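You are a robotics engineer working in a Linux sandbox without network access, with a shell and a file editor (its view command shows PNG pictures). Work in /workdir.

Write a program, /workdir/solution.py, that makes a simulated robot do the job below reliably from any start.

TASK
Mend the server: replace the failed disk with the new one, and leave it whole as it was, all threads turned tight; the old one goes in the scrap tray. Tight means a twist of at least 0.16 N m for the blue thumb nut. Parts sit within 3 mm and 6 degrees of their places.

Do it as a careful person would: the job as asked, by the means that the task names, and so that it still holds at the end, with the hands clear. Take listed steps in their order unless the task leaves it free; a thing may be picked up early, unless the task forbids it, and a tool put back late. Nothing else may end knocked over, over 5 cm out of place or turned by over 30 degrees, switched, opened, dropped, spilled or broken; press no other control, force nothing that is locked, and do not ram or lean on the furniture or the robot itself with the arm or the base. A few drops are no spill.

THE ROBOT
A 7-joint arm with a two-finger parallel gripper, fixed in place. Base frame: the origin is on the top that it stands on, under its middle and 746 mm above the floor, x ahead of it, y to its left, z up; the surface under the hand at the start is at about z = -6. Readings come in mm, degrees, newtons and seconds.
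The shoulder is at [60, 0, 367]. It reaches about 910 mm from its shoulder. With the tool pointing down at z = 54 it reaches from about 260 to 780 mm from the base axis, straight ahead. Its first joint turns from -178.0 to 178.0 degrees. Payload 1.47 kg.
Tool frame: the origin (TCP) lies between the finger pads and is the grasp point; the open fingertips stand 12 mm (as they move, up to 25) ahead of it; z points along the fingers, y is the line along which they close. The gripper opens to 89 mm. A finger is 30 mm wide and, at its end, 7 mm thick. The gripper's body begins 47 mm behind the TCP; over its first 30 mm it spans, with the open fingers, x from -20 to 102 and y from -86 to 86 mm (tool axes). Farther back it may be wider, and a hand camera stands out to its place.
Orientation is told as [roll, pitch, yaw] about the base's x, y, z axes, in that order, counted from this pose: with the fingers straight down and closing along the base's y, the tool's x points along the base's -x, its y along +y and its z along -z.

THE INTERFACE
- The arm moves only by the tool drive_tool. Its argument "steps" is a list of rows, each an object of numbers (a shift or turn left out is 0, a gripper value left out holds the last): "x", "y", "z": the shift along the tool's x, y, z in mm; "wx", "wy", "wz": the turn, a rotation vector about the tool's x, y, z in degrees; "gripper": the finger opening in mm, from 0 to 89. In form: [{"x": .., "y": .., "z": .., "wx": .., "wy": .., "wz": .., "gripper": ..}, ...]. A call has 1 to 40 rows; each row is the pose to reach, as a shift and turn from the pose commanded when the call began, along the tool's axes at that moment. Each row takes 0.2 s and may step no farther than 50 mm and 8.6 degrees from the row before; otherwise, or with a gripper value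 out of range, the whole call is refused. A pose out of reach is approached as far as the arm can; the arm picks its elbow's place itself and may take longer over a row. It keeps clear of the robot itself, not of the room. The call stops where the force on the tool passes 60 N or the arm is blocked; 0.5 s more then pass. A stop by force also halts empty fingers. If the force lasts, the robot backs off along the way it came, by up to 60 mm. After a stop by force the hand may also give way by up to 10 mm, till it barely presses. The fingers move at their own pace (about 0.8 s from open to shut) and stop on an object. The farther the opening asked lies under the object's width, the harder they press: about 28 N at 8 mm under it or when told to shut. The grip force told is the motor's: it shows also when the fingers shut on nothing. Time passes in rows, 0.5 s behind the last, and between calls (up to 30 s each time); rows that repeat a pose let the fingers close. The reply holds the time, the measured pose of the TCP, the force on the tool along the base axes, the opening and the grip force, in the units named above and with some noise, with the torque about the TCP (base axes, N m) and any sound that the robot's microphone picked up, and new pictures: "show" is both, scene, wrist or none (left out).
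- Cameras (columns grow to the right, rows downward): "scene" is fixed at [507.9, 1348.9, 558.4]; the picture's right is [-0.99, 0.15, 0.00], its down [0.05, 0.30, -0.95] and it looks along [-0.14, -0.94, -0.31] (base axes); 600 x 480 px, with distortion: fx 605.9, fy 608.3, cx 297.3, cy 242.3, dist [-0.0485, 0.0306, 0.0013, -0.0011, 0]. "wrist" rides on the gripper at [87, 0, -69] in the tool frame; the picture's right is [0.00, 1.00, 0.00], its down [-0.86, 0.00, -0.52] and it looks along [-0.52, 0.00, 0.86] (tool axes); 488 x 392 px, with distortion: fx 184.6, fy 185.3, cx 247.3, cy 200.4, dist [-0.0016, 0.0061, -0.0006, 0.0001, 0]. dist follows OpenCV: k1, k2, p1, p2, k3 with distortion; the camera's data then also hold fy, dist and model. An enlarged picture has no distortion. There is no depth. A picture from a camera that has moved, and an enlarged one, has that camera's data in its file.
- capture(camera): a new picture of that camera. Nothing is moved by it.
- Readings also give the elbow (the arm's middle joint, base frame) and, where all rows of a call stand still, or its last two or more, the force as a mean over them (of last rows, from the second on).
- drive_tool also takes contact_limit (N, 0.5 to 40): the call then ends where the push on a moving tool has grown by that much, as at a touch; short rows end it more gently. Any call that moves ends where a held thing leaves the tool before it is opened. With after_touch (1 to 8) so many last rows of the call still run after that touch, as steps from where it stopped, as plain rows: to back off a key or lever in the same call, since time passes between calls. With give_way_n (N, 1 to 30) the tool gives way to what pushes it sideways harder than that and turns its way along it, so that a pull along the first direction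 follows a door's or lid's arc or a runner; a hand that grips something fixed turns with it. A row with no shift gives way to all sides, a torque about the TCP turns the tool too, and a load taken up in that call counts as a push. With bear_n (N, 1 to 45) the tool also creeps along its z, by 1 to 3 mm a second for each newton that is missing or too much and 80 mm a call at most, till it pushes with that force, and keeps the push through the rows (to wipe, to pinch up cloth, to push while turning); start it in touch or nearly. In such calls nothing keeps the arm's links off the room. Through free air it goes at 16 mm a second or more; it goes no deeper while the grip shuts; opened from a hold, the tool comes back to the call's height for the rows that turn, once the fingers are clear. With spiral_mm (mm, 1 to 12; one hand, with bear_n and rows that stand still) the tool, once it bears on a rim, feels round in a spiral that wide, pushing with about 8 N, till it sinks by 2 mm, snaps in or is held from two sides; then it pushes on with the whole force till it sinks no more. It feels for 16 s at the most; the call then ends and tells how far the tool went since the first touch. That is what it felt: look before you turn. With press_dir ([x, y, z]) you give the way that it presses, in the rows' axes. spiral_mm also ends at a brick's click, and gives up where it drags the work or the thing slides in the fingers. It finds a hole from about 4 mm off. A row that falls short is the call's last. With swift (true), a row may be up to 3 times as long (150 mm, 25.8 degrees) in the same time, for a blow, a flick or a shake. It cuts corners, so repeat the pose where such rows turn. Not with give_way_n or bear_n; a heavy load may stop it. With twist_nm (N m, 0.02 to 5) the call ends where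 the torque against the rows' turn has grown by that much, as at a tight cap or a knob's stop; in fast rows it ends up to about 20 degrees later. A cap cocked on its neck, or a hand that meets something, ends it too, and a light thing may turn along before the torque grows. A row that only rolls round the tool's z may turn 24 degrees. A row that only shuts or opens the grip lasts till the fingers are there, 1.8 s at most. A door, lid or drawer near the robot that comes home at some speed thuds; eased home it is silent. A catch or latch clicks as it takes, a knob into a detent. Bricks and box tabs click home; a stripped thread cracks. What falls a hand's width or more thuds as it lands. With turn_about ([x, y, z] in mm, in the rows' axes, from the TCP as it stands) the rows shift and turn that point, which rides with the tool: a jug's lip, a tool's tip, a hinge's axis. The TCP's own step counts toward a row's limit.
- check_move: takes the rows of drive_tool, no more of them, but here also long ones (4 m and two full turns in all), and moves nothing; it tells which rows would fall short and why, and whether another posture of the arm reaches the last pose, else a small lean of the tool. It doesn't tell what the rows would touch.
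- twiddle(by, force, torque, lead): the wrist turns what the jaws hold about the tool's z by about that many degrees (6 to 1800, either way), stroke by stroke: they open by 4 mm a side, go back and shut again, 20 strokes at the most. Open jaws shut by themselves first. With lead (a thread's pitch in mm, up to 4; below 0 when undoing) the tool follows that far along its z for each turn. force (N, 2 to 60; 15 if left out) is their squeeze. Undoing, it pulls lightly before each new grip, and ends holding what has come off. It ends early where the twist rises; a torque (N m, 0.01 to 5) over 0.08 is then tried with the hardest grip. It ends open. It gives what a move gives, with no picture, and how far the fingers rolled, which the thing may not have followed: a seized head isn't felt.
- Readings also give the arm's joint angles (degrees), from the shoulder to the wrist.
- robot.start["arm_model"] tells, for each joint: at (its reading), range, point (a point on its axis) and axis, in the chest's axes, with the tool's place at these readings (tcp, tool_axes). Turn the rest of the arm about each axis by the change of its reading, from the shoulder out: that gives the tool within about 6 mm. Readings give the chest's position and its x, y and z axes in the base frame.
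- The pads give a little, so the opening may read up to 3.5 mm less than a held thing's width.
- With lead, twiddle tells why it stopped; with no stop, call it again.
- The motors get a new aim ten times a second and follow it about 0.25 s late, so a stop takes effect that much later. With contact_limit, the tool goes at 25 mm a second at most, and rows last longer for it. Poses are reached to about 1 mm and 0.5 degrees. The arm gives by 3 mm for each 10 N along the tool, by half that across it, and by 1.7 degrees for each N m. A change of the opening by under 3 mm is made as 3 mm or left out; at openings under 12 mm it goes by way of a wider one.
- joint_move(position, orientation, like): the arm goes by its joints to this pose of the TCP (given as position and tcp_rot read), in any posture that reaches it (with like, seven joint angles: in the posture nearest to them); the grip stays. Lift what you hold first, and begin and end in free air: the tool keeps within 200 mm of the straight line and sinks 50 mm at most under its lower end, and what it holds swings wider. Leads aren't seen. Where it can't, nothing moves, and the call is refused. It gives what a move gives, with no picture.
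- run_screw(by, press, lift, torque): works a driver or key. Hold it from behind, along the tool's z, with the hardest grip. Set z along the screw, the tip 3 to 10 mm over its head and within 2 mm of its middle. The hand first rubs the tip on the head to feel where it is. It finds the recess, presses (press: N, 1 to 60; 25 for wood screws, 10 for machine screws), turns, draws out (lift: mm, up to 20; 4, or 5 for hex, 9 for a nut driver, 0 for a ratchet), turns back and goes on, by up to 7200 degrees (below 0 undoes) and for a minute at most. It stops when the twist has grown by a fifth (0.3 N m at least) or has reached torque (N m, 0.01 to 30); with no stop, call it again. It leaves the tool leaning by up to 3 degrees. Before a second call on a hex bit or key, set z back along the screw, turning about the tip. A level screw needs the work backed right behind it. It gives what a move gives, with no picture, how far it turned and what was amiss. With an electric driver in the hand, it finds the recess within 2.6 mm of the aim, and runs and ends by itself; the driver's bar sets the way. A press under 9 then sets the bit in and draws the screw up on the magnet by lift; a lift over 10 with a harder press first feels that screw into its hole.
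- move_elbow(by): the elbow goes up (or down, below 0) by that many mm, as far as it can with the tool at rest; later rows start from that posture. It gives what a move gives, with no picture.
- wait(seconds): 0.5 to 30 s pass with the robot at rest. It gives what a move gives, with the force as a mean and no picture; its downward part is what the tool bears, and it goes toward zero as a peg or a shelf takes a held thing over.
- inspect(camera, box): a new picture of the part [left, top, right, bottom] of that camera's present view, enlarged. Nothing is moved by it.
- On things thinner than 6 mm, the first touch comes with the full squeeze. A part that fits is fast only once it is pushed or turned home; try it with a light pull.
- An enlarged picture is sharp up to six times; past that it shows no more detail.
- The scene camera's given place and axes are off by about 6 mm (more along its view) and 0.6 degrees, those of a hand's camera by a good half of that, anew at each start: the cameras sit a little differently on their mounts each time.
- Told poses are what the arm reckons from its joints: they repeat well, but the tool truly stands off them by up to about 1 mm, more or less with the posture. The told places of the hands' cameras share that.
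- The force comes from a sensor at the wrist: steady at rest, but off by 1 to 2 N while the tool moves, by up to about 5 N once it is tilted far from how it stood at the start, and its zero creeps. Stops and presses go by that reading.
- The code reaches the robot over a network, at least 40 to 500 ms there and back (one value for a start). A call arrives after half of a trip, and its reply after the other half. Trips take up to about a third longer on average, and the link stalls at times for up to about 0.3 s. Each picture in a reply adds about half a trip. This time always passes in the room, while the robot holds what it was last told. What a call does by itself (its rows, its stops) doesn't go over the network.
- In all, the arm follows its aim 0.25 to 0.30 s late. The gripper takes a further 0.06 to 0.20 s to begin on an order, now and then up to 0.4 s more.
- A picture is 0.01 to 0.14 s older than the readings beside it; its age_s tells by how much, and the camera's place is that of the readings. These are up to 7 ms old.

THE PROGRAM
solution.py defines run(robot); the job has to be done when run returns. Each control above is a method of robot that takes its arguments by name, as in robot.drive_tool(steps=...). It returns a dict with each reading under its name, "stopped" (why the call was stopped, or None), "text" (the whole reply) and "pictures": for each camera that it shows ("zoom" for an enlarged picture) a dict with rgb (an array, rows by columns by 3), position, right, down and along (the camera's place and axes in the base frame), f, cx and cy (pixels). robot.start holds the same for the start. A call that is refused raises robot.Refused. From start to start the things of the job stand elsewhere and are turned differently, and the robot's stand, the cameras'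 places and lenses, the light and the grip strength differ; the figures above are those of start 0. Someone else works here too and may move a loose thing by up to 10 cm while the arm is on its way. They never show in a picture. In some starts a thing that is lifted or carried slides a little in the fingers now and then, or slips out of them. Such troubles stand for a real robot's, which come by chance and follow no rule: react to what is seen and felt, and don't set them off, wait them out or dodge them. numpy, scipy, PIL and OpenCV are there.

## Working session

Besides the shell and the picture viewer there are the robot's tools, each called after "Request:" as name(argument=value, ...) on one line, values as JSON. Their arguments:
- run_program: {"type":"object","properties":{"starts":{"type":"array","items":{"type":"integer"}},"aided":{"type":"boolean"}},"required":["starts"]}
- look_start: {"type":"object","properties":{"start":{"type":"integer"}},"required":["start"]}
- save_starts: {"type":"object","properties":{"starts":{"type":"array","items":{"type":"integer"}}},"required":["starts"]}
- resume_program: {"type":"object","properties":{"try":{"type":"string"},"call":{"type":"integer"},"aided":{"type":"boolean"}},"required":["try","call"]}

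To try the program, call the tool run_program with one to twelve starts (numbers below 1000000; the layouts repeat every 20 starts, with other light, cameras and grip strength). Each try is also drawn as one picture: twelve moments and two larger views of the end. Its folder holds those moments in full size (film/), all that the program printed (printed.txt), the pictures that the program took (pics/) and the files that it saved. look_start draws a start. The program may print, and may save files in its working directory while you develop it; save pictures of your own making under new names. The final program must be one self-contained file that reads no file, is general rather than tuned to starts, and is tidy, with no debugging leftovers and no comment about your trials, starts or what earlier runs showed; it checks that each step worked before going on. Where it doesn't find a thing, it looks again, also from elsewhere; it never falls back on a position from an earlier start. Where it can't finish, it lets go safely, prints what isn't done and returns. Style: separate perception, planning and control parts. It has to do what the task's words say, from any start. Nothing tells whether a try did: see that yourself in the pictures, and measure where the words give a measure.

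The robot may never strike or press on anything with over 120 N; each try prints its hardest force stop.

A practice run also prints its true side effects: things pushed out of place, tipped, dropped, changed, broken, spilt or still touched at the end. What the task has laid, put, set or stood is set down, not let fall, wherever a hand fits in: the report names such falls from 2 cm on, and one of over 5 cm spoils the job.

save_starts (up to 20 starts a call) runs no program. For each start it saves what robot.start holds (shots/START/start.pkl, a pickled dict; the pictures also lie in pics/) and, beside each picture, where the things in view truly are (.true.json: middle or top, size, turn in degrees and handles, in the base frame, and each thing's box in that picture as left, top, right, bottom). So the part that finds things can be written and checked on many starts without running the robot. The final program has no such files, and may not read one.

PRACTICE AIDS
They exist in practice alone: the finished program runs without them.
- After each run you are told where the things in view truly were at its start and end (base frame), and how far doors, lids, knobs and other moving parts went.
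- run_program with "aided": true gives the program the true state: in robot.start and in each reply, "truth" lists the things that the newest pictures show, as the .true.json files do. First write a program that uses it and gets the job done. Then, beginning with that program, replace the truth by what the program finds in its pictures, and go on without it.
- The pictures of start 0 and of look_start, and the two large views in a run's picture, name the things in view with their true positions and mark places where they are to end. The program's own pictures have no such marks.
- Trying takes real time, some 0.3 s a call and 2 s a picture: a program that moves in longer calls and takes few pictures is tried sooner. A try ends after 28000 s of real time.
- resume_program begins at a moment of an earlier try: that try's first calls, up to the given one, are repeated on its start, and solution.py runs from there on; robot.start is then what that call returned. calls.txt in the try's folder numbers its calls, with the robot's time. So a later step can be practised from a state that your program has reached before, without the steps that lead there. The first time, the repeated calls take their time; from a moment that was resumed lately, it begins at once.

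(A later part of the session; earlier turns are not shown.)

```bash
cd /workdir && ls . dev runs | head -100 && wc -l src/*
```

```text
Start 1 has random slips (hood slipped out once at lift). Bar/fan go on studs fine with 1mm offset. runs/011_start1 call 429 = bar+fan back, hood just gripped on mat.
Without hood, nut slid down the stud w/o engaging thread.
Replays (resume) are NOT deterministic unless cached; slips seen right at lift-off (fan, hood stayed near place).
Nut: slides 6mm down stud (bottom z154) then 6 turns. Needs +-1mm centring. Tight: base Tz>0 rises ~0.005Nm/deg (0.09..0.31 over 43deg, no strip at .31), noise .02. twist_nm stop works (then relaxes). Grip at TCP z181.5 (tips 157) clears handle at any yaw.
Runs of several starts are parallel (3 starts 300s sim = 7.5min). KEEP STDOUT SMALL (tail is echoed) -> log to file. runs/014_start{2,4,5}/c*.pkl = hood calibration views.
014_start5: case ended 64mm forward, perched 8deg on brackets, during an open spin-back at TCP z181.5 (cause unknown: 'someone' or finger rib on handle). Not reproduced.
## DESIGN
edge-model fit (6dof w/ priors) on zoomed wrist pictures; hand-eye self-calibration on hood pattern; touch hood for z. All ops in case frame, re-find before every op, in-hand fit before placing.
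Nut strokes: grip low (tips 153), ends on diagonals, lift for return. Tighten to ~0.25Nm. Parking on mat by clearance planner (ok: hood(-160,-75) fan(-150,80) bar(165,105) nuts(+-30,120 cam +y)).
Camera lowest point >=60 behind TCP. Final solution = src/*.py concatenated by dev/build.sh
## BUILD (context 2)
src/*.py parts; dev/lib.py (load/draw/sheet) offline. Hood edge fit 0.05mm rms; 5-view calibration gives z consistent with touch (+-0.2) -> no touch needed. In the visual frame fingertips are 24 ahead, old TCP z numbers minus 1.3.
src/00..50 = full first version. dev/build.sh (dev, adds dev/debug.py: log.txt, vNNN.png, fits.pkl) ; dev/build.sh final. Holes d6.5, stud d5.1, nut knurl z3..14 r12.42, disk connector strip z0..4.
.:
dev
pics
runs
shots
solution.py
src
start0
survey.py

dev:
base.py
build.sh
cal2.pkl
cal4.pkl
cal5.pkl
debug.py
e1.py
e10.py
e11.py
e2.py
e3.py
e4.py
e5.py
e6.py
e7.py
e8.py
e9.py
lib.py
mk.sh
mont.py
rect.py
show.py
t1.py
t2.py
t3.py
t4.py
t5.py

runs:
002_start1
003_start1
004_start1
005_start1
006_start1
007_start1
008_start1
009_start1
010_start1
011_start1
012_start1
013_start1
014_start2
014_start4
014_start5
015_start5
016_start2
016_start4
   75 src/00_head.py
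  220 src/10_shapes.py
  259 src/20_perception.py
  111 src/30_planning.py
  145 src/40_control.py
  525 src/50_job.py
 1335 total
```

```bash
cd /workdir && cat src/00_head.py src/10_shapes.py src/20_perception.py
```

```text
"""Mend the server: open it, swap the failed disk for the new one, and close it again.

The file has five parts: geometry, the shapes of the things, perception, planning and
control.  Lengths are in mm and angles in degrees; a pose is a 4 x 4 matrix.
"""
from collections import namedtuple
from itertools import combinations, product

import cv2
import numpy as np
from scipy.optimize import least_squares
from scipy.spatial.transform import Rotation


class Trouble(Exception):
    """A step did not work out; it may be tried again."""


# ======================================================================================
# Geometry
# ======================================================================================

def pose(x=0.0, y=0.0, z=0.0, rx=0.0, ry=0.0, rz=0.0):
    """The pose with this shift and this rotation vector."""
    result = np.eye(4)
    result[:3, :3] = Rotation.from_rotvec([rx, ry, rz], degrees=True).as_matrix()
    result[:3, 3] = x, y, z
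    return result


def inverse(frame):
    return np.linalg.inv(frame)


def offset(frame, other):
    """Shift and rotation vector that lead from one pose to the other, in the first one's axes."""
    step = inverse(frame) @ other
    return np.r_[step[:3, 3], Rotation.from_matrix(step[:3, :3]).as_rotvec(degrees=True)]


def carry(frame, points):
    """Points given in a frame, in the axes that the frame is given in."""
    return np.asarray(points, float) @ frame[:3, :3].T + frame[:3, 3]


def heading(frame):
    """Where the frame's x axis points, seen from above."""
    return np.degrees(np.arctan2(-frame[0, 1], frame[1, 1])) + (180 if frame[2, 2] < 0 else 0)


def bearing(vector):
    return np.degrees(np.arctan2(vector[1], vector[0]))


def lean(frame):
    """How far the frame's z axis is from the vertical."""
    return np.degrees(np.arccos(min(1.0, abs(frame[2, 2]))))


def upright(frame):
    return pose(*frame[:3, 3], rz=heading(frame))


def raised(frame, by):
    return pose(z=by) @ frame


def wrap(angle, period=360.0):
    return (angle + period / 2) % period - period / 2


def unit(vectors):
    return vectors / (np.linalg.norm(vectors, axis=-1, keepdims=True) + 1e-12)


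# ======================================================================================
# Shapes: what the things look like.  Each has its origin under its middle, z up.
# ======================================================================================

# How the colour (r, g, b) changes on crossing an edge inward.
ANY = (0.0, 0.0, 0.0)
LIGHTER = (0.58, 0.58, 0.58)
DARKER = (-0.58, -0.58, -0.58)


class Shape:
    """Edges, coloured spots and solids of a thing, in its own frame."""

    def __init__(self, period=180, repeat=0):
        self.period = period                 # it looks the same after this turn (0: round)
        self.repeat = repeat                 # it looks much the same after this shift along x
        self.edges = np.zeros((0, 12))       # point, direction, inward direction, colour change
        self.spots = []                      # (colour, points)
        self.solids = []                     # (low corner, high corner, is an upright cylinder)
        self.posts = []                      # cylinders whose outline shows: x, y, radius, z0, z1

    def add(self, points, along, inward, change):
        columns = np.broadcast_arrays(points, along, inward, change)
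        self.edges = np.vstack([self.edges, np.hstack(columns)])

    def line(self, start, end, inward=(0, 0, 0), change=ANY, step=3.0):
        start, end = np.array(start, float), np.array(end, float)
        count = max(1, int(np.linalg.norm(end - start) / step))
        shares = (np.arange(count)[:, None] + 0.5) / count
        self.add(start + shares * (end - start), unit(end - start), inward, change)

    def rectangle(self, x, y, z, length, width, change=ANY, step=3.0):
        a, b = length / 2, width / 2
        for side in (-1, 1):
            self.line((x - a, y + side * b, z), (x + a, y + side * b, z), (0, -side, 0), change, step)
            self.line((x + side * a, y - b, z), (x + side * a, y + b, z), (-side, 0, 0), change, step)

    def ring(self, x, y, z, radius, change=ANY, count=24):
        angle = np.arange(count) * 2 * np.pi / count
        out = np.c_[np.cos(angle), np.sin(angle), 0 * angle]
        self.add((x, y, z) + radius * out, np.cross((0, 0, 1), out), -out, change)

    def paint(self, colour, xs, ys, zs):
        self.spots.append((colour, np.array(list(product(xs, ys, zs)), float)))

    def box(self, x, y, length, width, z0, z1):
        low, high = (x - length / 2, y - width / 2, z0), (x + length / 2, y + width / 2, z1)
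        self.solids.append((np.array(low), np.array(high), False))

    def walls(self, length, width, thickness, height):
        for side in (-1, 1):
            self.box(0, side * (width - thickness) / 2, length, thickness, 0, height)
            self.box(side * (length - thickness) / 2, 0, thickness, width, 0, height)

    def cylinder(self, x, y, radius, z0, z1):
        low, high = (x - radius, y - radius, z0), (x + radius, y + radius, z1)
        self.solids.append((np.array(low), np.array(high), True))

    def bounds(self):
        return (np.min([solid[0] for solid in self.solids], axis=0),
                np.max([solid[1] for solid in self.solids], axis=0))

    def edges_from(self, eye):
        """All edges, with the outlines of the cylinders as they show from this point."""
        outlines = Shape()
        for x, y, radius, z0, z1 in self.posts:
            toward = np.array([eye[0] - x, eye[1] - y, 0.0])
            near = radius / max(np.linalg.norm(toward), 1.01 * radius)
            for side in (-1, 1):
                out = near * unit(toward) + side * np.sqrt(1 - near ** 2) * np.cross((0, 0, 1), unit(toward))
                outlines.line((x, y, z0) + radius * out, (x, y, z1) + radius * out, step=1.5)
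        return np.vstack([self.edges, outlines.edges])

    def hides(self, points, eye, margin):
        """Which points the solids, grown by the margin, hide from the eye."""
        ray = eye - points + 1e-9
        hidden = np.zeros(len(points), bool)
        for low, high, is_round in self.solids:
            ends = (low - margin - points) / ray, (high + margin - points) / ray
            enter, leave = np.minimum(*ends).max(1).clip(0), np.maximum(*ends).min(1).clip(None, 1)
            if is_round:
                start, flat = points[:, :2] - (low + high)[:2] / 2, ray[:, :2]
                square = (flat ** 2).sum(1)
                middle = -(start * flat).sum(1) / square
                miss = ((start + middle[:, None] * flat) ** 2).sum(1)
                half = np.sqrt((((high[0] - low[0]) / 2 + margin) ** 2 - miss).clip(0) / square)
                enter, leave = np.maximum(enter, middle - half), np.minimum(leave, middle + half)
            hidden |= enter < leave
        return hidden


STUDS = (-58.0, 58.0)                        # along the server's x
SLOTS = (-36.0, -12.0, 12.0, 36.0)
STUD_TOP = 160.0
DISK_SEAT, BAR_SEAT, FAN_SEAT, HOOD_SEAT, NUT_SEAT = 14.0, 122.0, 132.0, 84.0, 148.0
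NUT_HEIGHT, DISK_HEIGHT = 14.0, 108.0


def hood_shape():
    shape = Shape(repeat=6)
    shape.box(0, 0, 148, 86, 0, 64)
    shape.box(0, 0, 52, 14, 64, 81)
    shape.rectangle(0, 0, 64, 148, 86)
    for x, y in product(np.arange(-45, 46, 6), (-26, 26)):
        shape.rectangle(x, y, 64, 2.8, 20, DARKER, step=9)
    for x in STUDS:
        shape.ring(x, 0, 64, 3.25, DARKER, count=16)
    shape.paint('grey', (-68, -52, 52, 68), (-34, -22, 22, 34), [64])
    return shape


def fan_shape():
    shape = Shape()
    shape.box(0, 0, 96, 48, 0, 14)
    shape.box(0, 0, 134, 24, 0, 14)
    for end, side, z in product((-1, 1), (-1, 1), (0, 14)):
        shape.line((end * 5, side * 24, z), (end * 43, side * 24, z))
        shape.line((end * 49, side * 12, z), (end * 65, side * 12, z))
        shape.line((end * 67, 0, z), (end * 67, side * 10, z), step=2)
    for end in (-1, 1):
        shape.ring(end * 24, 0, 14, 6.3, LIGHTER)
        shape.ring(end * 24, 0, 14, 8.45)
        shape.ring(end * 24, 0, 14, 21.85)
        shape.ring(end * 58, 0, 14, 3.25, count=16)
    shape.paint('grey', (-50, -24, 0, 24, 50), (-7, 7), [14])
    return shape


def bar_shape():
    shape = Shape()
    shape.box(0, 0, 134, 24, 0, 10)
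    for z, side in product((0, 10), (-1, 1)):
        shape.line((-65, side * 12, z), (65, side * 12, z), step=4)
        shape.line((side * 67, -10, z), (side * 67, 10, z), step=1.5)
    for x in STUDS:
        shape.ring(x, 0, 10, 3.25, count=16)
    shape.paint('yellow', np.arange(-60, 61, 15), (-8, 8), [10])
    return shape


def nut_shape():
    shape = Shape(period=0)
    shape.cylinder(0, 0, 12.42, 3, NUT_HEIGHT)
    shape.cylinder(0, 0, 6, 0, 3)
    shape.ring(0, 0, NUT_HEIGHT, 12.42, count=50)
    shape.ring(0, 0, 3, 12.42, count=38)
    shape.ring(0, 0, NUT_HEIGHT, 2.8, count=16)
    shape.paint('blue', (-7, -4, 4, 7), (-7, -4, 4, 7), [NUT_HEIGHT])
    return shape


def disk_shape(cap_colour):
    shape = Shape()
    shape.box(0, 0, 7, 70, 0, 107.7)
    for side in (-1, 1):
        shape.line((side * 3.5, -33, 107.7), (side * 3.5, 33, 107.7))
        shape.line((-2.7, side * 35, 107.7), (2.7, side * 35, 107.7), step=0.8)
        shape.line((side * 3.5, -33, 100), (side * 3.5, 33, 100), step=6)
        shape.line((side * 3.5, -20, 4), (side * 3.5, 20, 4), (0, 0, 1), LIGHTER, step=4)
        shape.line((side * 3.5, -20, 0), (side * 3.5, 20, 0), (0, 0, 1), DARKER, step=4)
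        for face in (-3.5, 3.5):
            shape.line((face, side * 35, 30), (face, side * 35, 106), step=4)
    shape.paint(cap_colour, [0], (-31, -27, -23, -19, 19, 23, 27, 31), [DISK_HEIGHT])
    return shape


def tray_shape():
    shape = Shape()
    shape.walls(106, 140, 4, 30)
    shape.rectangle(0, 0, 30, 106, 140, step=4)
    shape.rectangle(0, 0, 30, 98, 132, step=8)
    shape.rectangle(0, 0, 0, 106, 140, step=8)
    shape.paint('red', (-46, 46), np.arange(-60, 61, 20), [30])
    return shape


def stud_shape(places=(0.0,), foot=NUT_SEAT + 2):
    shape = Shape(period=0)
    for x in places:
        shape.cylinder(x, 0, 2.55, 0, STUD_TOP - 1.1)
        shape.ring(x, 0, STUD_TOP, 1.48, count=16)
        shape.ring(x, 0, STUD_TOP - 1.1, 2.55, count=16)
        shape.posts.append((x, 0, 2.55, foot, STUD_TOP - 2))
    return shape


def case_shape():
    shape = stud_shape(STUDS, foot=125)
    shape.period = 180
    shape.walls(148, 86, 2.5, HOOD_SEAT)
    shape.rectangle(0, 0, HOOD_SEAT, 148, 86, step=4)
    return shape


def mat_shape():
    shape = Shape()
    shape.box(0, 0, 660, 280, -6, 0)
    shape.rectangle(0, 0, 0, 660, 280, step=12)
    shape.paint('green', np.arange(-315, 316, 70), (-125, 125), [0])
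    return shape


def hand_shape(opening, whole=False):
    """Fingers, knuckles and body in the tool's frame; the whole hand also has the camera."""
    shape = Shape()
    for side in (-1, 1):
        shape.box(0, side * (opening / 2 + 6.5), 30, 13, -30, fingertip(opening))
        shape.box(0, side * (opening / 2 + 21), 36, 42, -60, -20)
    shape.box(0, 0, 80, 124, -300, -47)
    if whole:
        shape.box(0, 0, 120, 110, -300, -95)
        shape.box(80, 0, 90, 60, -200, -60)
    return shape


def fingertip(opening):
    """How far the fingertips stand ahead of the TCP."""
    return float(np.interp(opening, (36, 48, 70, 89), (24, 23, 18, 12)))


# ======================================================================================
# Perception: pictures in, poses out
# ======================================================================================

# Middle hue, how far the hue may be off, and least saturation.
COLOURS = {'blue': (213, 26, 0.3), 'yellow': (50, 18, 0.5), 'red': (0, 28, 0.48),
           'green': (135, 50, 0.14), 'deep green': (130, 35, 0.42)}

Fit = namedtuple('Fit', 'pose support')      # support: share of the edges that were found
Match = namedtuple('Match', 'points normals pixels weights scale')


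def colour_mask(rgb, colour):
    """Which of these pixels have the named colour."""
    hsv = cv2.cvtColor(np.asarray(rgb, np.float32).reshape(1, -1, 3) / 255, cv2.COLOR_RGB2HSV)
    hue, saturation, value = np.moveaxis(hsv.reshape(np.shape(rgb)), -1, 0)
    if colour == 'grey':
        return (saturation < 0.38) | (value < 0.1)
    middle, spread, least = COLOURS[colour]
    return (abs(wrap(hue - middle)) < spread) & (saturation > least) & (value > 0.07)


class View:
    """A picture with its camera; `screens` are the (shape, pose) of what may be in the way."""

    def __init__(self, picture, mount=np.eye(4), screens=()):
        self.rgb = cv2.GaussianBlur(np.asarray(picture['rgb'], np.float32), (0, 0), 0.9)
        self.focal = picture['f']
        self.centre = np.array([picture['cx'], picture['cy']]) - 0.5
        self.told = pose(*picture['position'])
        axes = np.array([picture['right'], picture['down'], picture['along']]).T
        self.told[:3, :3] = Rotation.from_matrix(axes).as_matrix()
        self.camera = self.told @ mount
        self.screens = list(screens)

    def pixels(self, local):
        """Where points given in the camera's frame show."""
        return self.centre + self.focal * local[..., :2] / np.maximum(local[..., 2:], 1.0)

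    def project(self, points):
        return self.pixels(carry(inverse(self.camera), points))

    def on_level(self, pixels, z):
        """The points at this height that show at these pixels."""
        flat = (np.atleast_2d(pixels) - self.centre) / self.focal
        rays = np.c_[flat, np.ones(len(flat))] @ self.camera[:3, :3].T
        eye = self.camera[:3, 3]
        return eye + rays * (z - eye[2]) / np.minimum(rays[:, 2:], -1e-3)

    def holds(self, pixels):
        return ((pixels > 2) & (pixels < np.array(self.rgb.shape[1::-1]) - 3)).all(-1)

    def sample(self, pixels, image=None):
        """The picture's values (or those of an image like it) at a table of pixels."""
        pixels = np.asarray(pixels, np.float32)
        border = cv2.BORDER_REPLICATE if image is None else cv2.BORDER_CONSTANT
        return cv2.remap(self.rgb if image is None else image, pixels, None, cv2.INTER_LINEAR,
                         borderMode=border)

    def shows(self, shape, place, points):
        """Which points of a shape are in the picture and not hidden."""
        eye, world = self.camera[:3, 3], carry(place, points)
        seen = self.holds(self.project(world)) & ~shape.hides(points, carry(inverse(place), eye), -0.15)
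        lifted = world + 3 * unit(eye - world)       # clear of whatever the thing lies on
        for other, where in self.screens:
            if other is not shape:
                back = inverse(where)
                seen &= ~other.hides(carry(back, lifted), carry(back, eye), 0.8)
        return seen

    def grain(self, blur):
        """The way that edges run at each pixel, as cosine and sine of twice their angle."""
        across, down = (cv2.Sobel(self.rgb, -1, *order) / (8 * (self.rgb.mean(2, keepdims=True) + 40))
                        for order in ((1, 0), (0, 1)))
        power = (across ** 2 + down ** 2).sum(2, keepdims=True)
        field = np.dstack([(across ** 2 - down ** 2).sum(2), (2 * across * down).sum(2)])
        field = cv2.GaussianBlur(field / (power + 0.03 ** 2), (0, 0), blur) * max(1.0, blur / 1.5)
        return field / np.maximum(1, np.linalg.norm(field, axis=2, keepdims=True))

    def visible_edges(self, shape, place):
        edges = shape.edges_from(carry(inverse(place), self.camera[:3, 3]))
        return edges[self.shows(shape, place, edges[:, :3])]

    def trace(self, edges, place):
        """Pixels, inward normals and pixels per mm of a shape's edges."""
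        frame = inverse(self.camera) @ place
        local = carry(frame, edges[:, :3])
        pixels = self.pixels(local)
        along = unit(self.pixels(carry(frame, edges[:, :3] + 0.1 * edges[:, 3:6])) - pixels)
        inward = self.pixels(carry(frame, edges[:, :3] + 0.1 * edges[:, 6:9])) - pixels
        normals = along[:, ::-1] * (1, -1)
        normals[(normals * inward).sum(1) < 0] *= -1
        return pixels, normals, self.focal / np.maximum(local[:, 2], 1.0)


def match_edges(view, edges, place, reach):
    """For each edge point, the likeliest edge in the picture within about `reach` mm across it."""
    pixels, normals, scale = view.trace(edges, place)
    span = np.maximum(reach * scale, 1.5)
    steps = np.arange(-int(span.max()) - 3, int(span.max()) + 4)
    line = pixels[:, None] + steps[:, None] * normals[:, None]
    aside = (normals[:, ::-1] * (1, -1))[:, None]
    profile = np.mean([view.sample(line + k * aside) for k in (-1.5, 0, 1.5)], axis=0)
    slope = np.gradient(profile, axis=1) / (profile.mean((1, 2), keepdims=True) + 40)
    change = edges[:, None, 9:]
    strength = np.where(change.any(2), (slope * change).sum(2), np.linalg.norm(slope, axis=2)).clip(0)
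    left, middle, right = strength[:, :-2], strength[:, 1:-1], strength[:, 2:]
    at = steps[1:-1] + (0.5 * (right - left) / np.maximum(2 * middle - left - right, 1e-9)).clip(-1, 1)
    sharp = np.linalg.norm(slope - cv2.blur(slope, (13, 1)), axis=2)[:, 1:-1] > 0.012    # unlike a shadow's
    clear = ((middle >= left) & (middle > right) & (middle > 0.018) & sharp) * middle / (middle + 0.05)
    merit = clear * (1 - (at / (1.3 * span[:, None])) ** 2).clip(0)
    best = np.arange(len(edges)), merit.argmax(1)
    weights = clear[best] * (merit[best] > 0)
    return Match(edges[:, :3], normals, pixels + at[best][:, None] * normals, weights, scale)


def misfit(view, match, frame):
    """How far (mm) each edge lies from its match, with the shape at `frame` before the camera."""
    return ((view.pixels(carry(frame, match.points)) - match.pixels) * match.normals).sum(1) / match.scale


def refine(view, shape, guess, slack, reach=2.5):
    """Fit a shape's edges to a picture.  `slack` tells how far the guess may be off, for the
    three shifts and three turns in the shape's own axes."""
    place, stiffness = guess, np.diag(1 / np.square(slack))
    for width in (reach, reach, 0.6 * reach, 1.0, 0.7, 0.6):
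        edges = view.visible_edges(shape, place)
        if len(edges) < 12:
            return Fit(guess, 0.0)
        match = match_edges(view, edges, place, width)
        width = max(width, 1.2 / np.median(match.scale))
        for _ in range(3):
            frame = inverse(view.camera) @ place
            error = misfit(view, match, frame)
            slopes = np.array([misfit(view, match, frame @ step) - error for step in NUDGES]).T / NUDGE
            weights = match.weights / (1 + (error / (0.4 * width)) ** 2) * 1500 / len(edges)
            pull = slopes.T @ (weights * error) + stiffness @ offset(guess, place)
            place = place @ pose(*-np.linalg.solve(slopes.T * weights @ slopes + stiffness, pull))
    error = misfit(view, match, inverse(view.camera) @ place)
    found = np.mean((match.weights > 0) & (abs(error) < 0.8 * width))
    return Fit(place, found * min(1.0, 0.3 + colour_share(view, shape, place)))


NUDGE = 0.01
NUDGES = [pose(*step) for step in NUDGE * np.eye(6)]


def colour_share(view, shape, place):
    """The share of a shape's visible spots that have their colour."""
    hits = []
    for colour, points in shape.spots:
        points = points[view.shows(shape, place, points)]
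        if len(points):
            hits.extend(colour_mask(view.sample(view.project(carry(place, points))[None]), colour)[0])
    return np.mean(hits) if hits else 1.0


def search(view, shape, guess, radius, turn, count=6):
    """The likeliest poses of a shape within this distance and turn of a guess, at its height."""
    low, high = shape.bounds()
    scale = view.focal / np.linalg.norm(carry(guess, (0, 0, high[2])) - view.camera[:3, 3])
    step = max(min(radius / 12, 2.0), 1.2 / scale)
    grain = view.grain(0.7 * step * scale)
    masks = {colour: colour_mask(view.rgb, colour).astype(np.float32) for colour, _ in shape.spots}
    turn = min(turn, shape.period / 2)
    angles = np.linspace(-turn, turn, 1 + 2 * int(np.radians(turn) * max(high[:2]) / (1.5 * step) + 0.5))
    tiles = int(np.ceil(radius / 40))
    centres = (2 * np.arange(tiles) + 1 - tiles) * radius / tiles
    fine = np.arange(-radius / tiles, radius / tiles, step)
    shifts = np.array([(x, y, 0) for x, y in product(fine, fine)])
    moved = (shifts @ view.camera[:3, :3])[:, None].astype(np.float32)
    ranked = []
    for x, y, angle in product(centres, centres, angles):
        place = pose(*guess[:3, 3] + (x, y, 0), rz=angle) @ pose(*-guess[:3, 3]) @ guess
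        frame = inverse(view.camera) @ place
        if not view.holds(view.pixels(carry(frame, (0, 0, high[2])) + moved)).any():
            continue
        eye = inverse(frame)[:3, 3]
        edges = shape.edges_from(eye)
        edges = edges[~shape.hides(edges[:, :3], eye, -0.15)]
        edges = edges[np.linspace(0, len(edges) - 1, min(len(edges), 110)).astype(int)]
        normals = view.trace(edges, place)[1]
        doubled = np.c_[normals[:, 0] ** 2 - normals[:, 1] ** 2, 2 * normals[:, 0] * normals[:, 1]]
        met = view.sample(view.pixels(carry(frame, edges[:, :3]).astype(np.float32) + moved), grain)
        score = met.reshape(len(shifts), -1) @ doubled.ravel() / len(edges)
        for colour, points in shape.spots:
            score += 0.4 * view.sample(view.pixels(carry(frame, points) + moved), masks[colour]).mean(1)
        ranked += [(score[k], pose(*shifts[k]) @ place) for k in np.argsort(-score)[:12]]
    chosen = []
    for _, place in sorted(ranked, key=lambda entry: -entry[0]):
        if all(np.linalg.norm(carry(place, low) - carry(other, low)) > 2.5 * step for other in chosen):
            chosen.append(place)
            if len(chosen) == count:
                break
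    return chosen


def locate(view, shape, guess, slack, radius=8, turn=6):
    """The best fit of a shape near a guess."""
    fits = [refine(view, shape, start, slack) for start in [guess] + search(view, shape, guess, radius, turn)]
    best = max(fits, key=lambda fit: fit.support)
    if shape.repeat:
        fits += [refine(view, shape, best.pose @ pose(k * shape.repeat), slack) for k in (-2, -1, 1, 2)]
    return max(fits, key=lambda fit: fit.support)


def calibrate(views, shape, places):
    """How the hand camera truly sits on its mount, from views of one thing that stood still.
    Gives the correction, the thing's pose and the misfit that is left (mm)."""
    matches = [match_edges(view, view.visible_edges(shape, place), place, 0.6)
               for view, place in zip(views, places)]

    def errors(change):
        mount, place = pose(*change[:6]), places[-1] @ pose(*change[6:])
        return np.concatenate([misfit(view, match, inverse(view.told @ mount) @ place) * np.sqrt(match.weights)
                               for view, match in zip(views, matches)] + [change[:3] / 8, change[3:6]])

    best = least_squares(errors, np.zeros(12))
    return pose(*best.x[:6]), places[-1] @ pose(*best.x[6:]), np.std(best.fun)


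def spot_server(view):
    """Poses of the server that pairs of blue nuts over a green mat suggest, likeliest first."""
    count, _, stats, centres = cv2.connectedComponentsWithStats(colour_mask(view.rgb, 'blue').astype(np.uint8))
    eye, height = view.camera[:3, 3], NUT_SEAT + 10
    blobs = []
    for k in range(1, count):
        point = view.on_level(centres[k], height)[0]
        size = np.sqrt(stats[k, cv2.CC_STAT_AREA]) * ((point - eye) @ view.camera[:3, 2]) / view.focal
        if 9 < size < 36:
            blobs.append((point, size))
    around = np.array([(x, y, 0) for x in range(-200, 201, 40) for y in (-100, -70, 70, 100)])
    ranked = []
    for (one, size), (other, other_size) in combinations(blobs, 2):
        apart = abs(np.linalg.norm(one - other) - (STUDS[1] - STUDS[0]))
        place = pose(*(one + other)[:2] / 2, rz=bearing(one - other))
        if apart < 35 and 300 < np.hypot(*place[:2, 3]) < 760:
            green = colour_mask(view.sample(view.project(carry(place, around))[None]), 'green').mean()
            if green > 0.25:
                ranked.append((apart / 20 + abs(size - other_size) / 8 - 3 * green, place))
    return [place for _, place in sorted(ranked, key=lambda entry: entry[0])]


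def locate_hood(view, server):
    """The hood of a roughly known server, while neither its height nor the camera is sure."""
    fits = [locate(view, hood_shape(), server @ pose(z=HOOD_SEAT + rise), (9, 9, 9, 1, 1, 4), 16, 5)
            for rise in range(-20, 21, 8)]
    best = max(fits, key=lambda fit: fit.support)
    return locate(view, hood_shape(), best.pose, (9, 9, 9, 1, 1, 4))


def failed_slots(view, server):
    """The slots whose disk has a red cap."""
    red = disk_shape('red')
    points = red.spots[0][1]
    return [x for x in SLOTS if colour_mask(
        view.sample(view.project(carry(server @ pose(x, 0, DISK_SEAT), points))[None]), 'red').mean() > 0.6]
```

```bash
cd /workdir && cat src/30_planning.py src/40_control.py
```

```text
# ======================================================================================
# Planning: poses of things in, poses of the tool out
# ======================================================================================

# The TCP's height over the thing's foot, the width held, and the opening that clears it.
Grip = namedtuple('Grip', 'height width opening')

DOWNWARD = pose(rx=180)                      # turns an upright frame into a tool's


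class Thing:
    """Something on the bench, and where it was last seen.  A part of the server also has a
    grip, a seat in the server's frame, and the height over it at which it meets its guides."""

    def __init__(self, name, shape, grip=None, seat=None, entry=0.0):
        self.name, self.shape, self.grip, self.seat, self.entry = name, shape, grip, seat, entry
        self.place = None
        self.mounted = seat is not None


def tool_over(place, height, camera):
    """The tool pointing down a thing's z axis, with its camera side toward a heading."""
    return place @ pose(z=height, rz=camera - heading(place)) @ DOWNWARD


def outward(place):
    """The heading along a thing's x axis that leads away from the base: easiest for the wrist."""
    away = bearing(place[:2, 3])
    return away + wrap(heading(place) - away, 180)


def lookout(point, height, camera):
    """The tool tilted so that the hand camera looks straight down, near a point."""
    return tool_over(pose(*point), height, camera) @ pose(ry=30)


def stroke_ends(stud, server):
    """The widest two camera headings between which the wrist can roll over a stud, such that
    the fingers open clear of the hood's handle at both."""
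    away = bearing(stud[:2, 3])
    free = [camera for camera in away + np.arange(-130, 131) if abs(wrap(camera - heading(server), 180)) < 52]
    return free[0], free[-1]


def extent(low, high, frame):
    """The upright box around a box that is given in a frame."""
    corners = carry(frame, list(product(*zip(low, high))))
    return corners.min(0), corners.max(0)


def parking_place(part, mat, others, camera):
    """A place on the mat, near the server, where the part and the hand on it are in the clear."""
    turn = pose(rz=(heading(part.place) if part.shape.period else camera) - heading(mat))
    spots = np.array([(x, y, 0) for x in range(-320, 321, 5) for y in range(-135, 136, 5)], float)
    body = extent(*part.shape.bounds(), turn)
    tool = tool_over(turn, part.grip.height, camera - heading(mat))
    hand = [extent(low, high, tool) for low, high, _ in hand_shape(part.grip.opening, whole=True).solids]
    edge = mat_shape().bounds()[1][:2]

    def gap(box, other):
        return np.maximum(spots + box[0] - other[1], other[0] - spots - box[1])[:, :2].max(1)

    def inside(box, limit):
        return np.minimum(limit - (spots + box[1])[:, :2], limit + (spots + box[0])[:, :2]).min(1)

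    gaps = [inside(body, edge) + 8] + [inside(box, edge + (200, 55)) for box in hand]
    for other in others:
        block = extent(*other.shape.bounds(), inverse(mat) @ other.place)
        gaps += [gap(body, block)] + [gap(box, block) for box in hand if box[0][2] < block[1][2] + 10]
    reach = np.linalg.norm(carry(mat, spots)[:, :2], axis=1)
    room = np.min(gaps + [reach - 280, 745 - reach], axis=0)
    best = np.argmax(30 * np.minimum(room, 20) - np.linalg.norm(spots, axis=1))
    if room[best] < 10:
        raise Trouble(f'there is no room on the mat for the {part.name}')
    return mat @ pose(*spots[best]) @ turn


def tipping_path(tray, hold, side, last_tilt):
    """Tool poses that stand the held disk's foot on the tray's floor and then lay it back, so
    that it swivels between the pads.  `hold` is its pose in the tool's frame; the hand ends at
    the tray's end toward the camera (side 1) or at the other (-1)."""
    along = upright(tray) @ pose(rz=90)
    frame = along @ pose(rz=outward(along) - heading(along))
    swivel = np.array([0, 0, 9.0])
    foot = hold[:3, 3] - swivel
    length, askew = np.hypot(foot[0], foot[2]), np.degrees(np.arctan2(foot[0], foot[2]))
    angles = np.arange(28, 76.1, 1.5)
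    path = []
    for angle, tilt in zip(angles, np.linspace(angles[0] + side * askew, last_tilt, len(angles))):
        sine, cosine = np.sin(np.radians(angle)), np.cos(np.radians(angle))
        at = (side * (length * sine - DISK_HEIGHT / 2), 0, 4 + 3.5 * sine + length * cosine)
        path.append(frame @ pose(*at, ry=side * tilt) @ DOWNWARD @ pose(*-swivel))
    return path


def glide(start, end, spin, step, eased=True):
    """Poses along the straight line from one tool pose to another, turning by `spin` about the
    vertical on the way."""
    shift = end[:3, 3] - start[:3, 3]
    tilt = offset(start, pose(rz=-spin) @ end)[3:]
    count = max(np.linalg.norm(shift) / step, (abs(spin) + np.linalg.norm(tilt)) / 8, 1e-6)
    count = int(np.ceil(count + (1.5 if eased and count > 0.2 else 0)))
    pace = np.minimum(np.arange(1, count + 1), np.arange(count, 0, -1)).clip(None, 2.5 if eased else 1)
    path = []
    for share in np.cumsum(pace) / pace.sum():
        between = pose(rz=share * spin) @ start @ pose(0, 0, 0, *share * tilt)
        between[:3, 3] = start[:3, 3] + share * shift
        path.append(between)
    return path


# ======================================================================================
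# Control: the arm, the cameras and the job
# ======================================================================================

class Arm:
    """Moves of the tool, each checked against the readings."""

    def __init__(self, robot):
        self.robot = robot
        self.sounds = []
        self.note(robot.start)
        self.aim = self.tool                 # the commanded pose, which rows are counted from

    def note(self, reply):
        self.reply = reply
        self.tool = pose(*reply['position'])
        self.tool[:3, :3] = Rotation.from_euler('xyz', reply['tcp_rot'], degrees=True).as_matrix() * (-1, 1, -1)
        self.opening = reply['grip_width']
        if reply.get('heard'):
            self.sounds.append(str(reply['heard']))

    def push(self):
        """The force against the fingers' direction."""
        return -np.dot(self.reply['force'], self.tool[:3, 2])

    def twist(self):
        """The torque against tightening."""
        return -np.dot(self.reply['torque'], self.tool[:3, 2])

    def rows(self, path):
        return [dict(zip(('x', 'y', 'z', 'wx', 'wy', 'wz'), offset(self.aim, tool).tolist())) for tool in path]

    def send(self, rows, **limits):
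        """Run rows.  True if they ended at the touch or twist that was asked for."""
        self.note(self.robot.drive_tool(steps=rows, **limits))
        self.aim = self.aim @ pose(*(rows[-1].get(key, 0) for key in ('x', 'y', 'z', 'wx', 'wy', 'wz')))
        stopped, miss = self.reply['stopped'], abs(offset(self.aim, self.tool))
        if stopped:
            self.aim = self.tool
            if 'asked' not in stopped.split(';')[0]:
                raise Trouble(stopped.split(';')[0])
        elif miss[:3].max() > 5 + 0.5 * np.linalg.norm(self.reply['force']) or miss[3:].max() > 5:
            self.aim = self.tool
            raise Trouble('the arm fell short of its aim')
        return bool(stopped)

    def follow(self, path, opening=None, **limits):
        """Go through poses, a row for each."""
        while path:
            turned = np.cumsum([np.linalg.norm(offset(a, b)[3:]) for a, b in zip([self.aim] + path, path[:40])])
            count = max(1, int((turned < 172).sum()))
            rows = self.rows(path[:count])
            if opening is not None:
                rows[0]['gripper'] = opening
            if self.send(rows, **limits):
                return True
            path = path[count:]
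        return False

    def route(self, stops, step, eased=True):
        """Poses by way of these stops, along which the wrist never turns through its limit."""
        path, start, wrist = [], self.aim, -self.reply['joint angles'][6]
        wrist += wrap(heading(start) - bearing(start[:2, 3]) - wrist)
        for end in stops:
            swing = wrap(bearing(end[:2, 3]) - bearing(start[:2, 3]))
            spin = wrap(heading(end) - heading(start))
            if abs(spin) > 5:
                spin = wrap(wrist + spin - swing) - wrist + swing
            path += glide(start, end, spin, step, eased)
            start, wrist = end, wrist + spin - swing
        return path

    def move(self, *stops, step=40, opening=None):
        self.follow(self.route(stops, step), opening)

    def feel(self, target, limit, step=5):
        """Go straight toward a pose.  True if a touch of this many newtons ended the move."""
        return self.follow(self.route([target], step, eased=False), contact_limit=limit)

    def trim(self, within=0.35):
        """Take out what the tool still misses of its aim."""
        target = self.aim
        for _ in range(4):
            miss = offset(self.tool, target)
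            if np.hypot(*miss[:2]) < within and abs(miss[2]) < 2 * within and abs(miss[3:]).max() < within:
                break
            self.follow([self.aim @ pose(*0.7 * miss)])
            self.aim = target

    def reaches(self, path):
        return 'short' not in self.robot.check_move(steps=self.rows(path))['text']

    def open(self, opening):
        self.send([{'gripper': opening}])

    def shut(self, width):
        """Grip something of this width."""
        self.send([{'gripper': width - 12 if width >= 24 else 0}])
        self.check_width(width)

    def check_width(self, width):
        if abs(self.opening - width + 0.5) > 3.5:
            raise Trouble(f'the fingers are {self.opening:.0f} mm apart, not {width:.0f}')

    @staticmethod
    def roll_rows(angle, step, sink=0.0, depth=0.0):
        """Rows that roll the tool about its z (clockwise from above) while it sinks from a depth."""
        count = int(np.ceil(abs(angle) / step))
        return [{'wz': angle * k / count, 'z': depth + sink * k / count} for k in range(1, count + 1)]


class Cameras:
    """Undistorted pictures, enlarged to what matters."""

    def __init__(self, robot, arm):
        self.robot, self.arm = robot, arm
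        self.wide = View(robot.start['pictures']['wrist'])
        self.on_tool = inverse(arm.tool) @ self.wide.told
        self.mount = np.eye(4)

    def enlarge(self, camera, box):
        return self.robot.inspect(camera=camera, box=[int(edge) for edge in box])['pictures']['zoom']

    def scene(self):
        height, width = self.robot.start['pictures']['scene']['rgb'].shape[:2]
        return View(self.enlarge('scene', (0, 0, width - 1, height - 1)))

    def wrist(self, points=None, screens=()):
        """The hand camera's view of these points, or its whole view."""
        size = np.array(self.wide.rgb.shape[1::-1]) - 1.0
        low, high = 0 * size, size
        if points is not None:
            self.wide.camera = self.arm.tool @ self.on_tool @ self.mount
            pixels = self.wide.project(points).clip(0, size)
            low, high = pixels.min(0), pixels.max(0)
        span = size * max(((high - low) / size).max(), 1 / 6)
        corner = ((low + high - span) / 2).clip(0, size - span)
        view = View(self.enlarge('wrist', np.r_[corner, corner + span]), self.mount, screens)
        view.screens.append((hand_shape(self.arm.opening), self.tool_of(view)))
        return view

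    def tool_of(self, view):
        return view.told @ inverse(self.on_tool)
```

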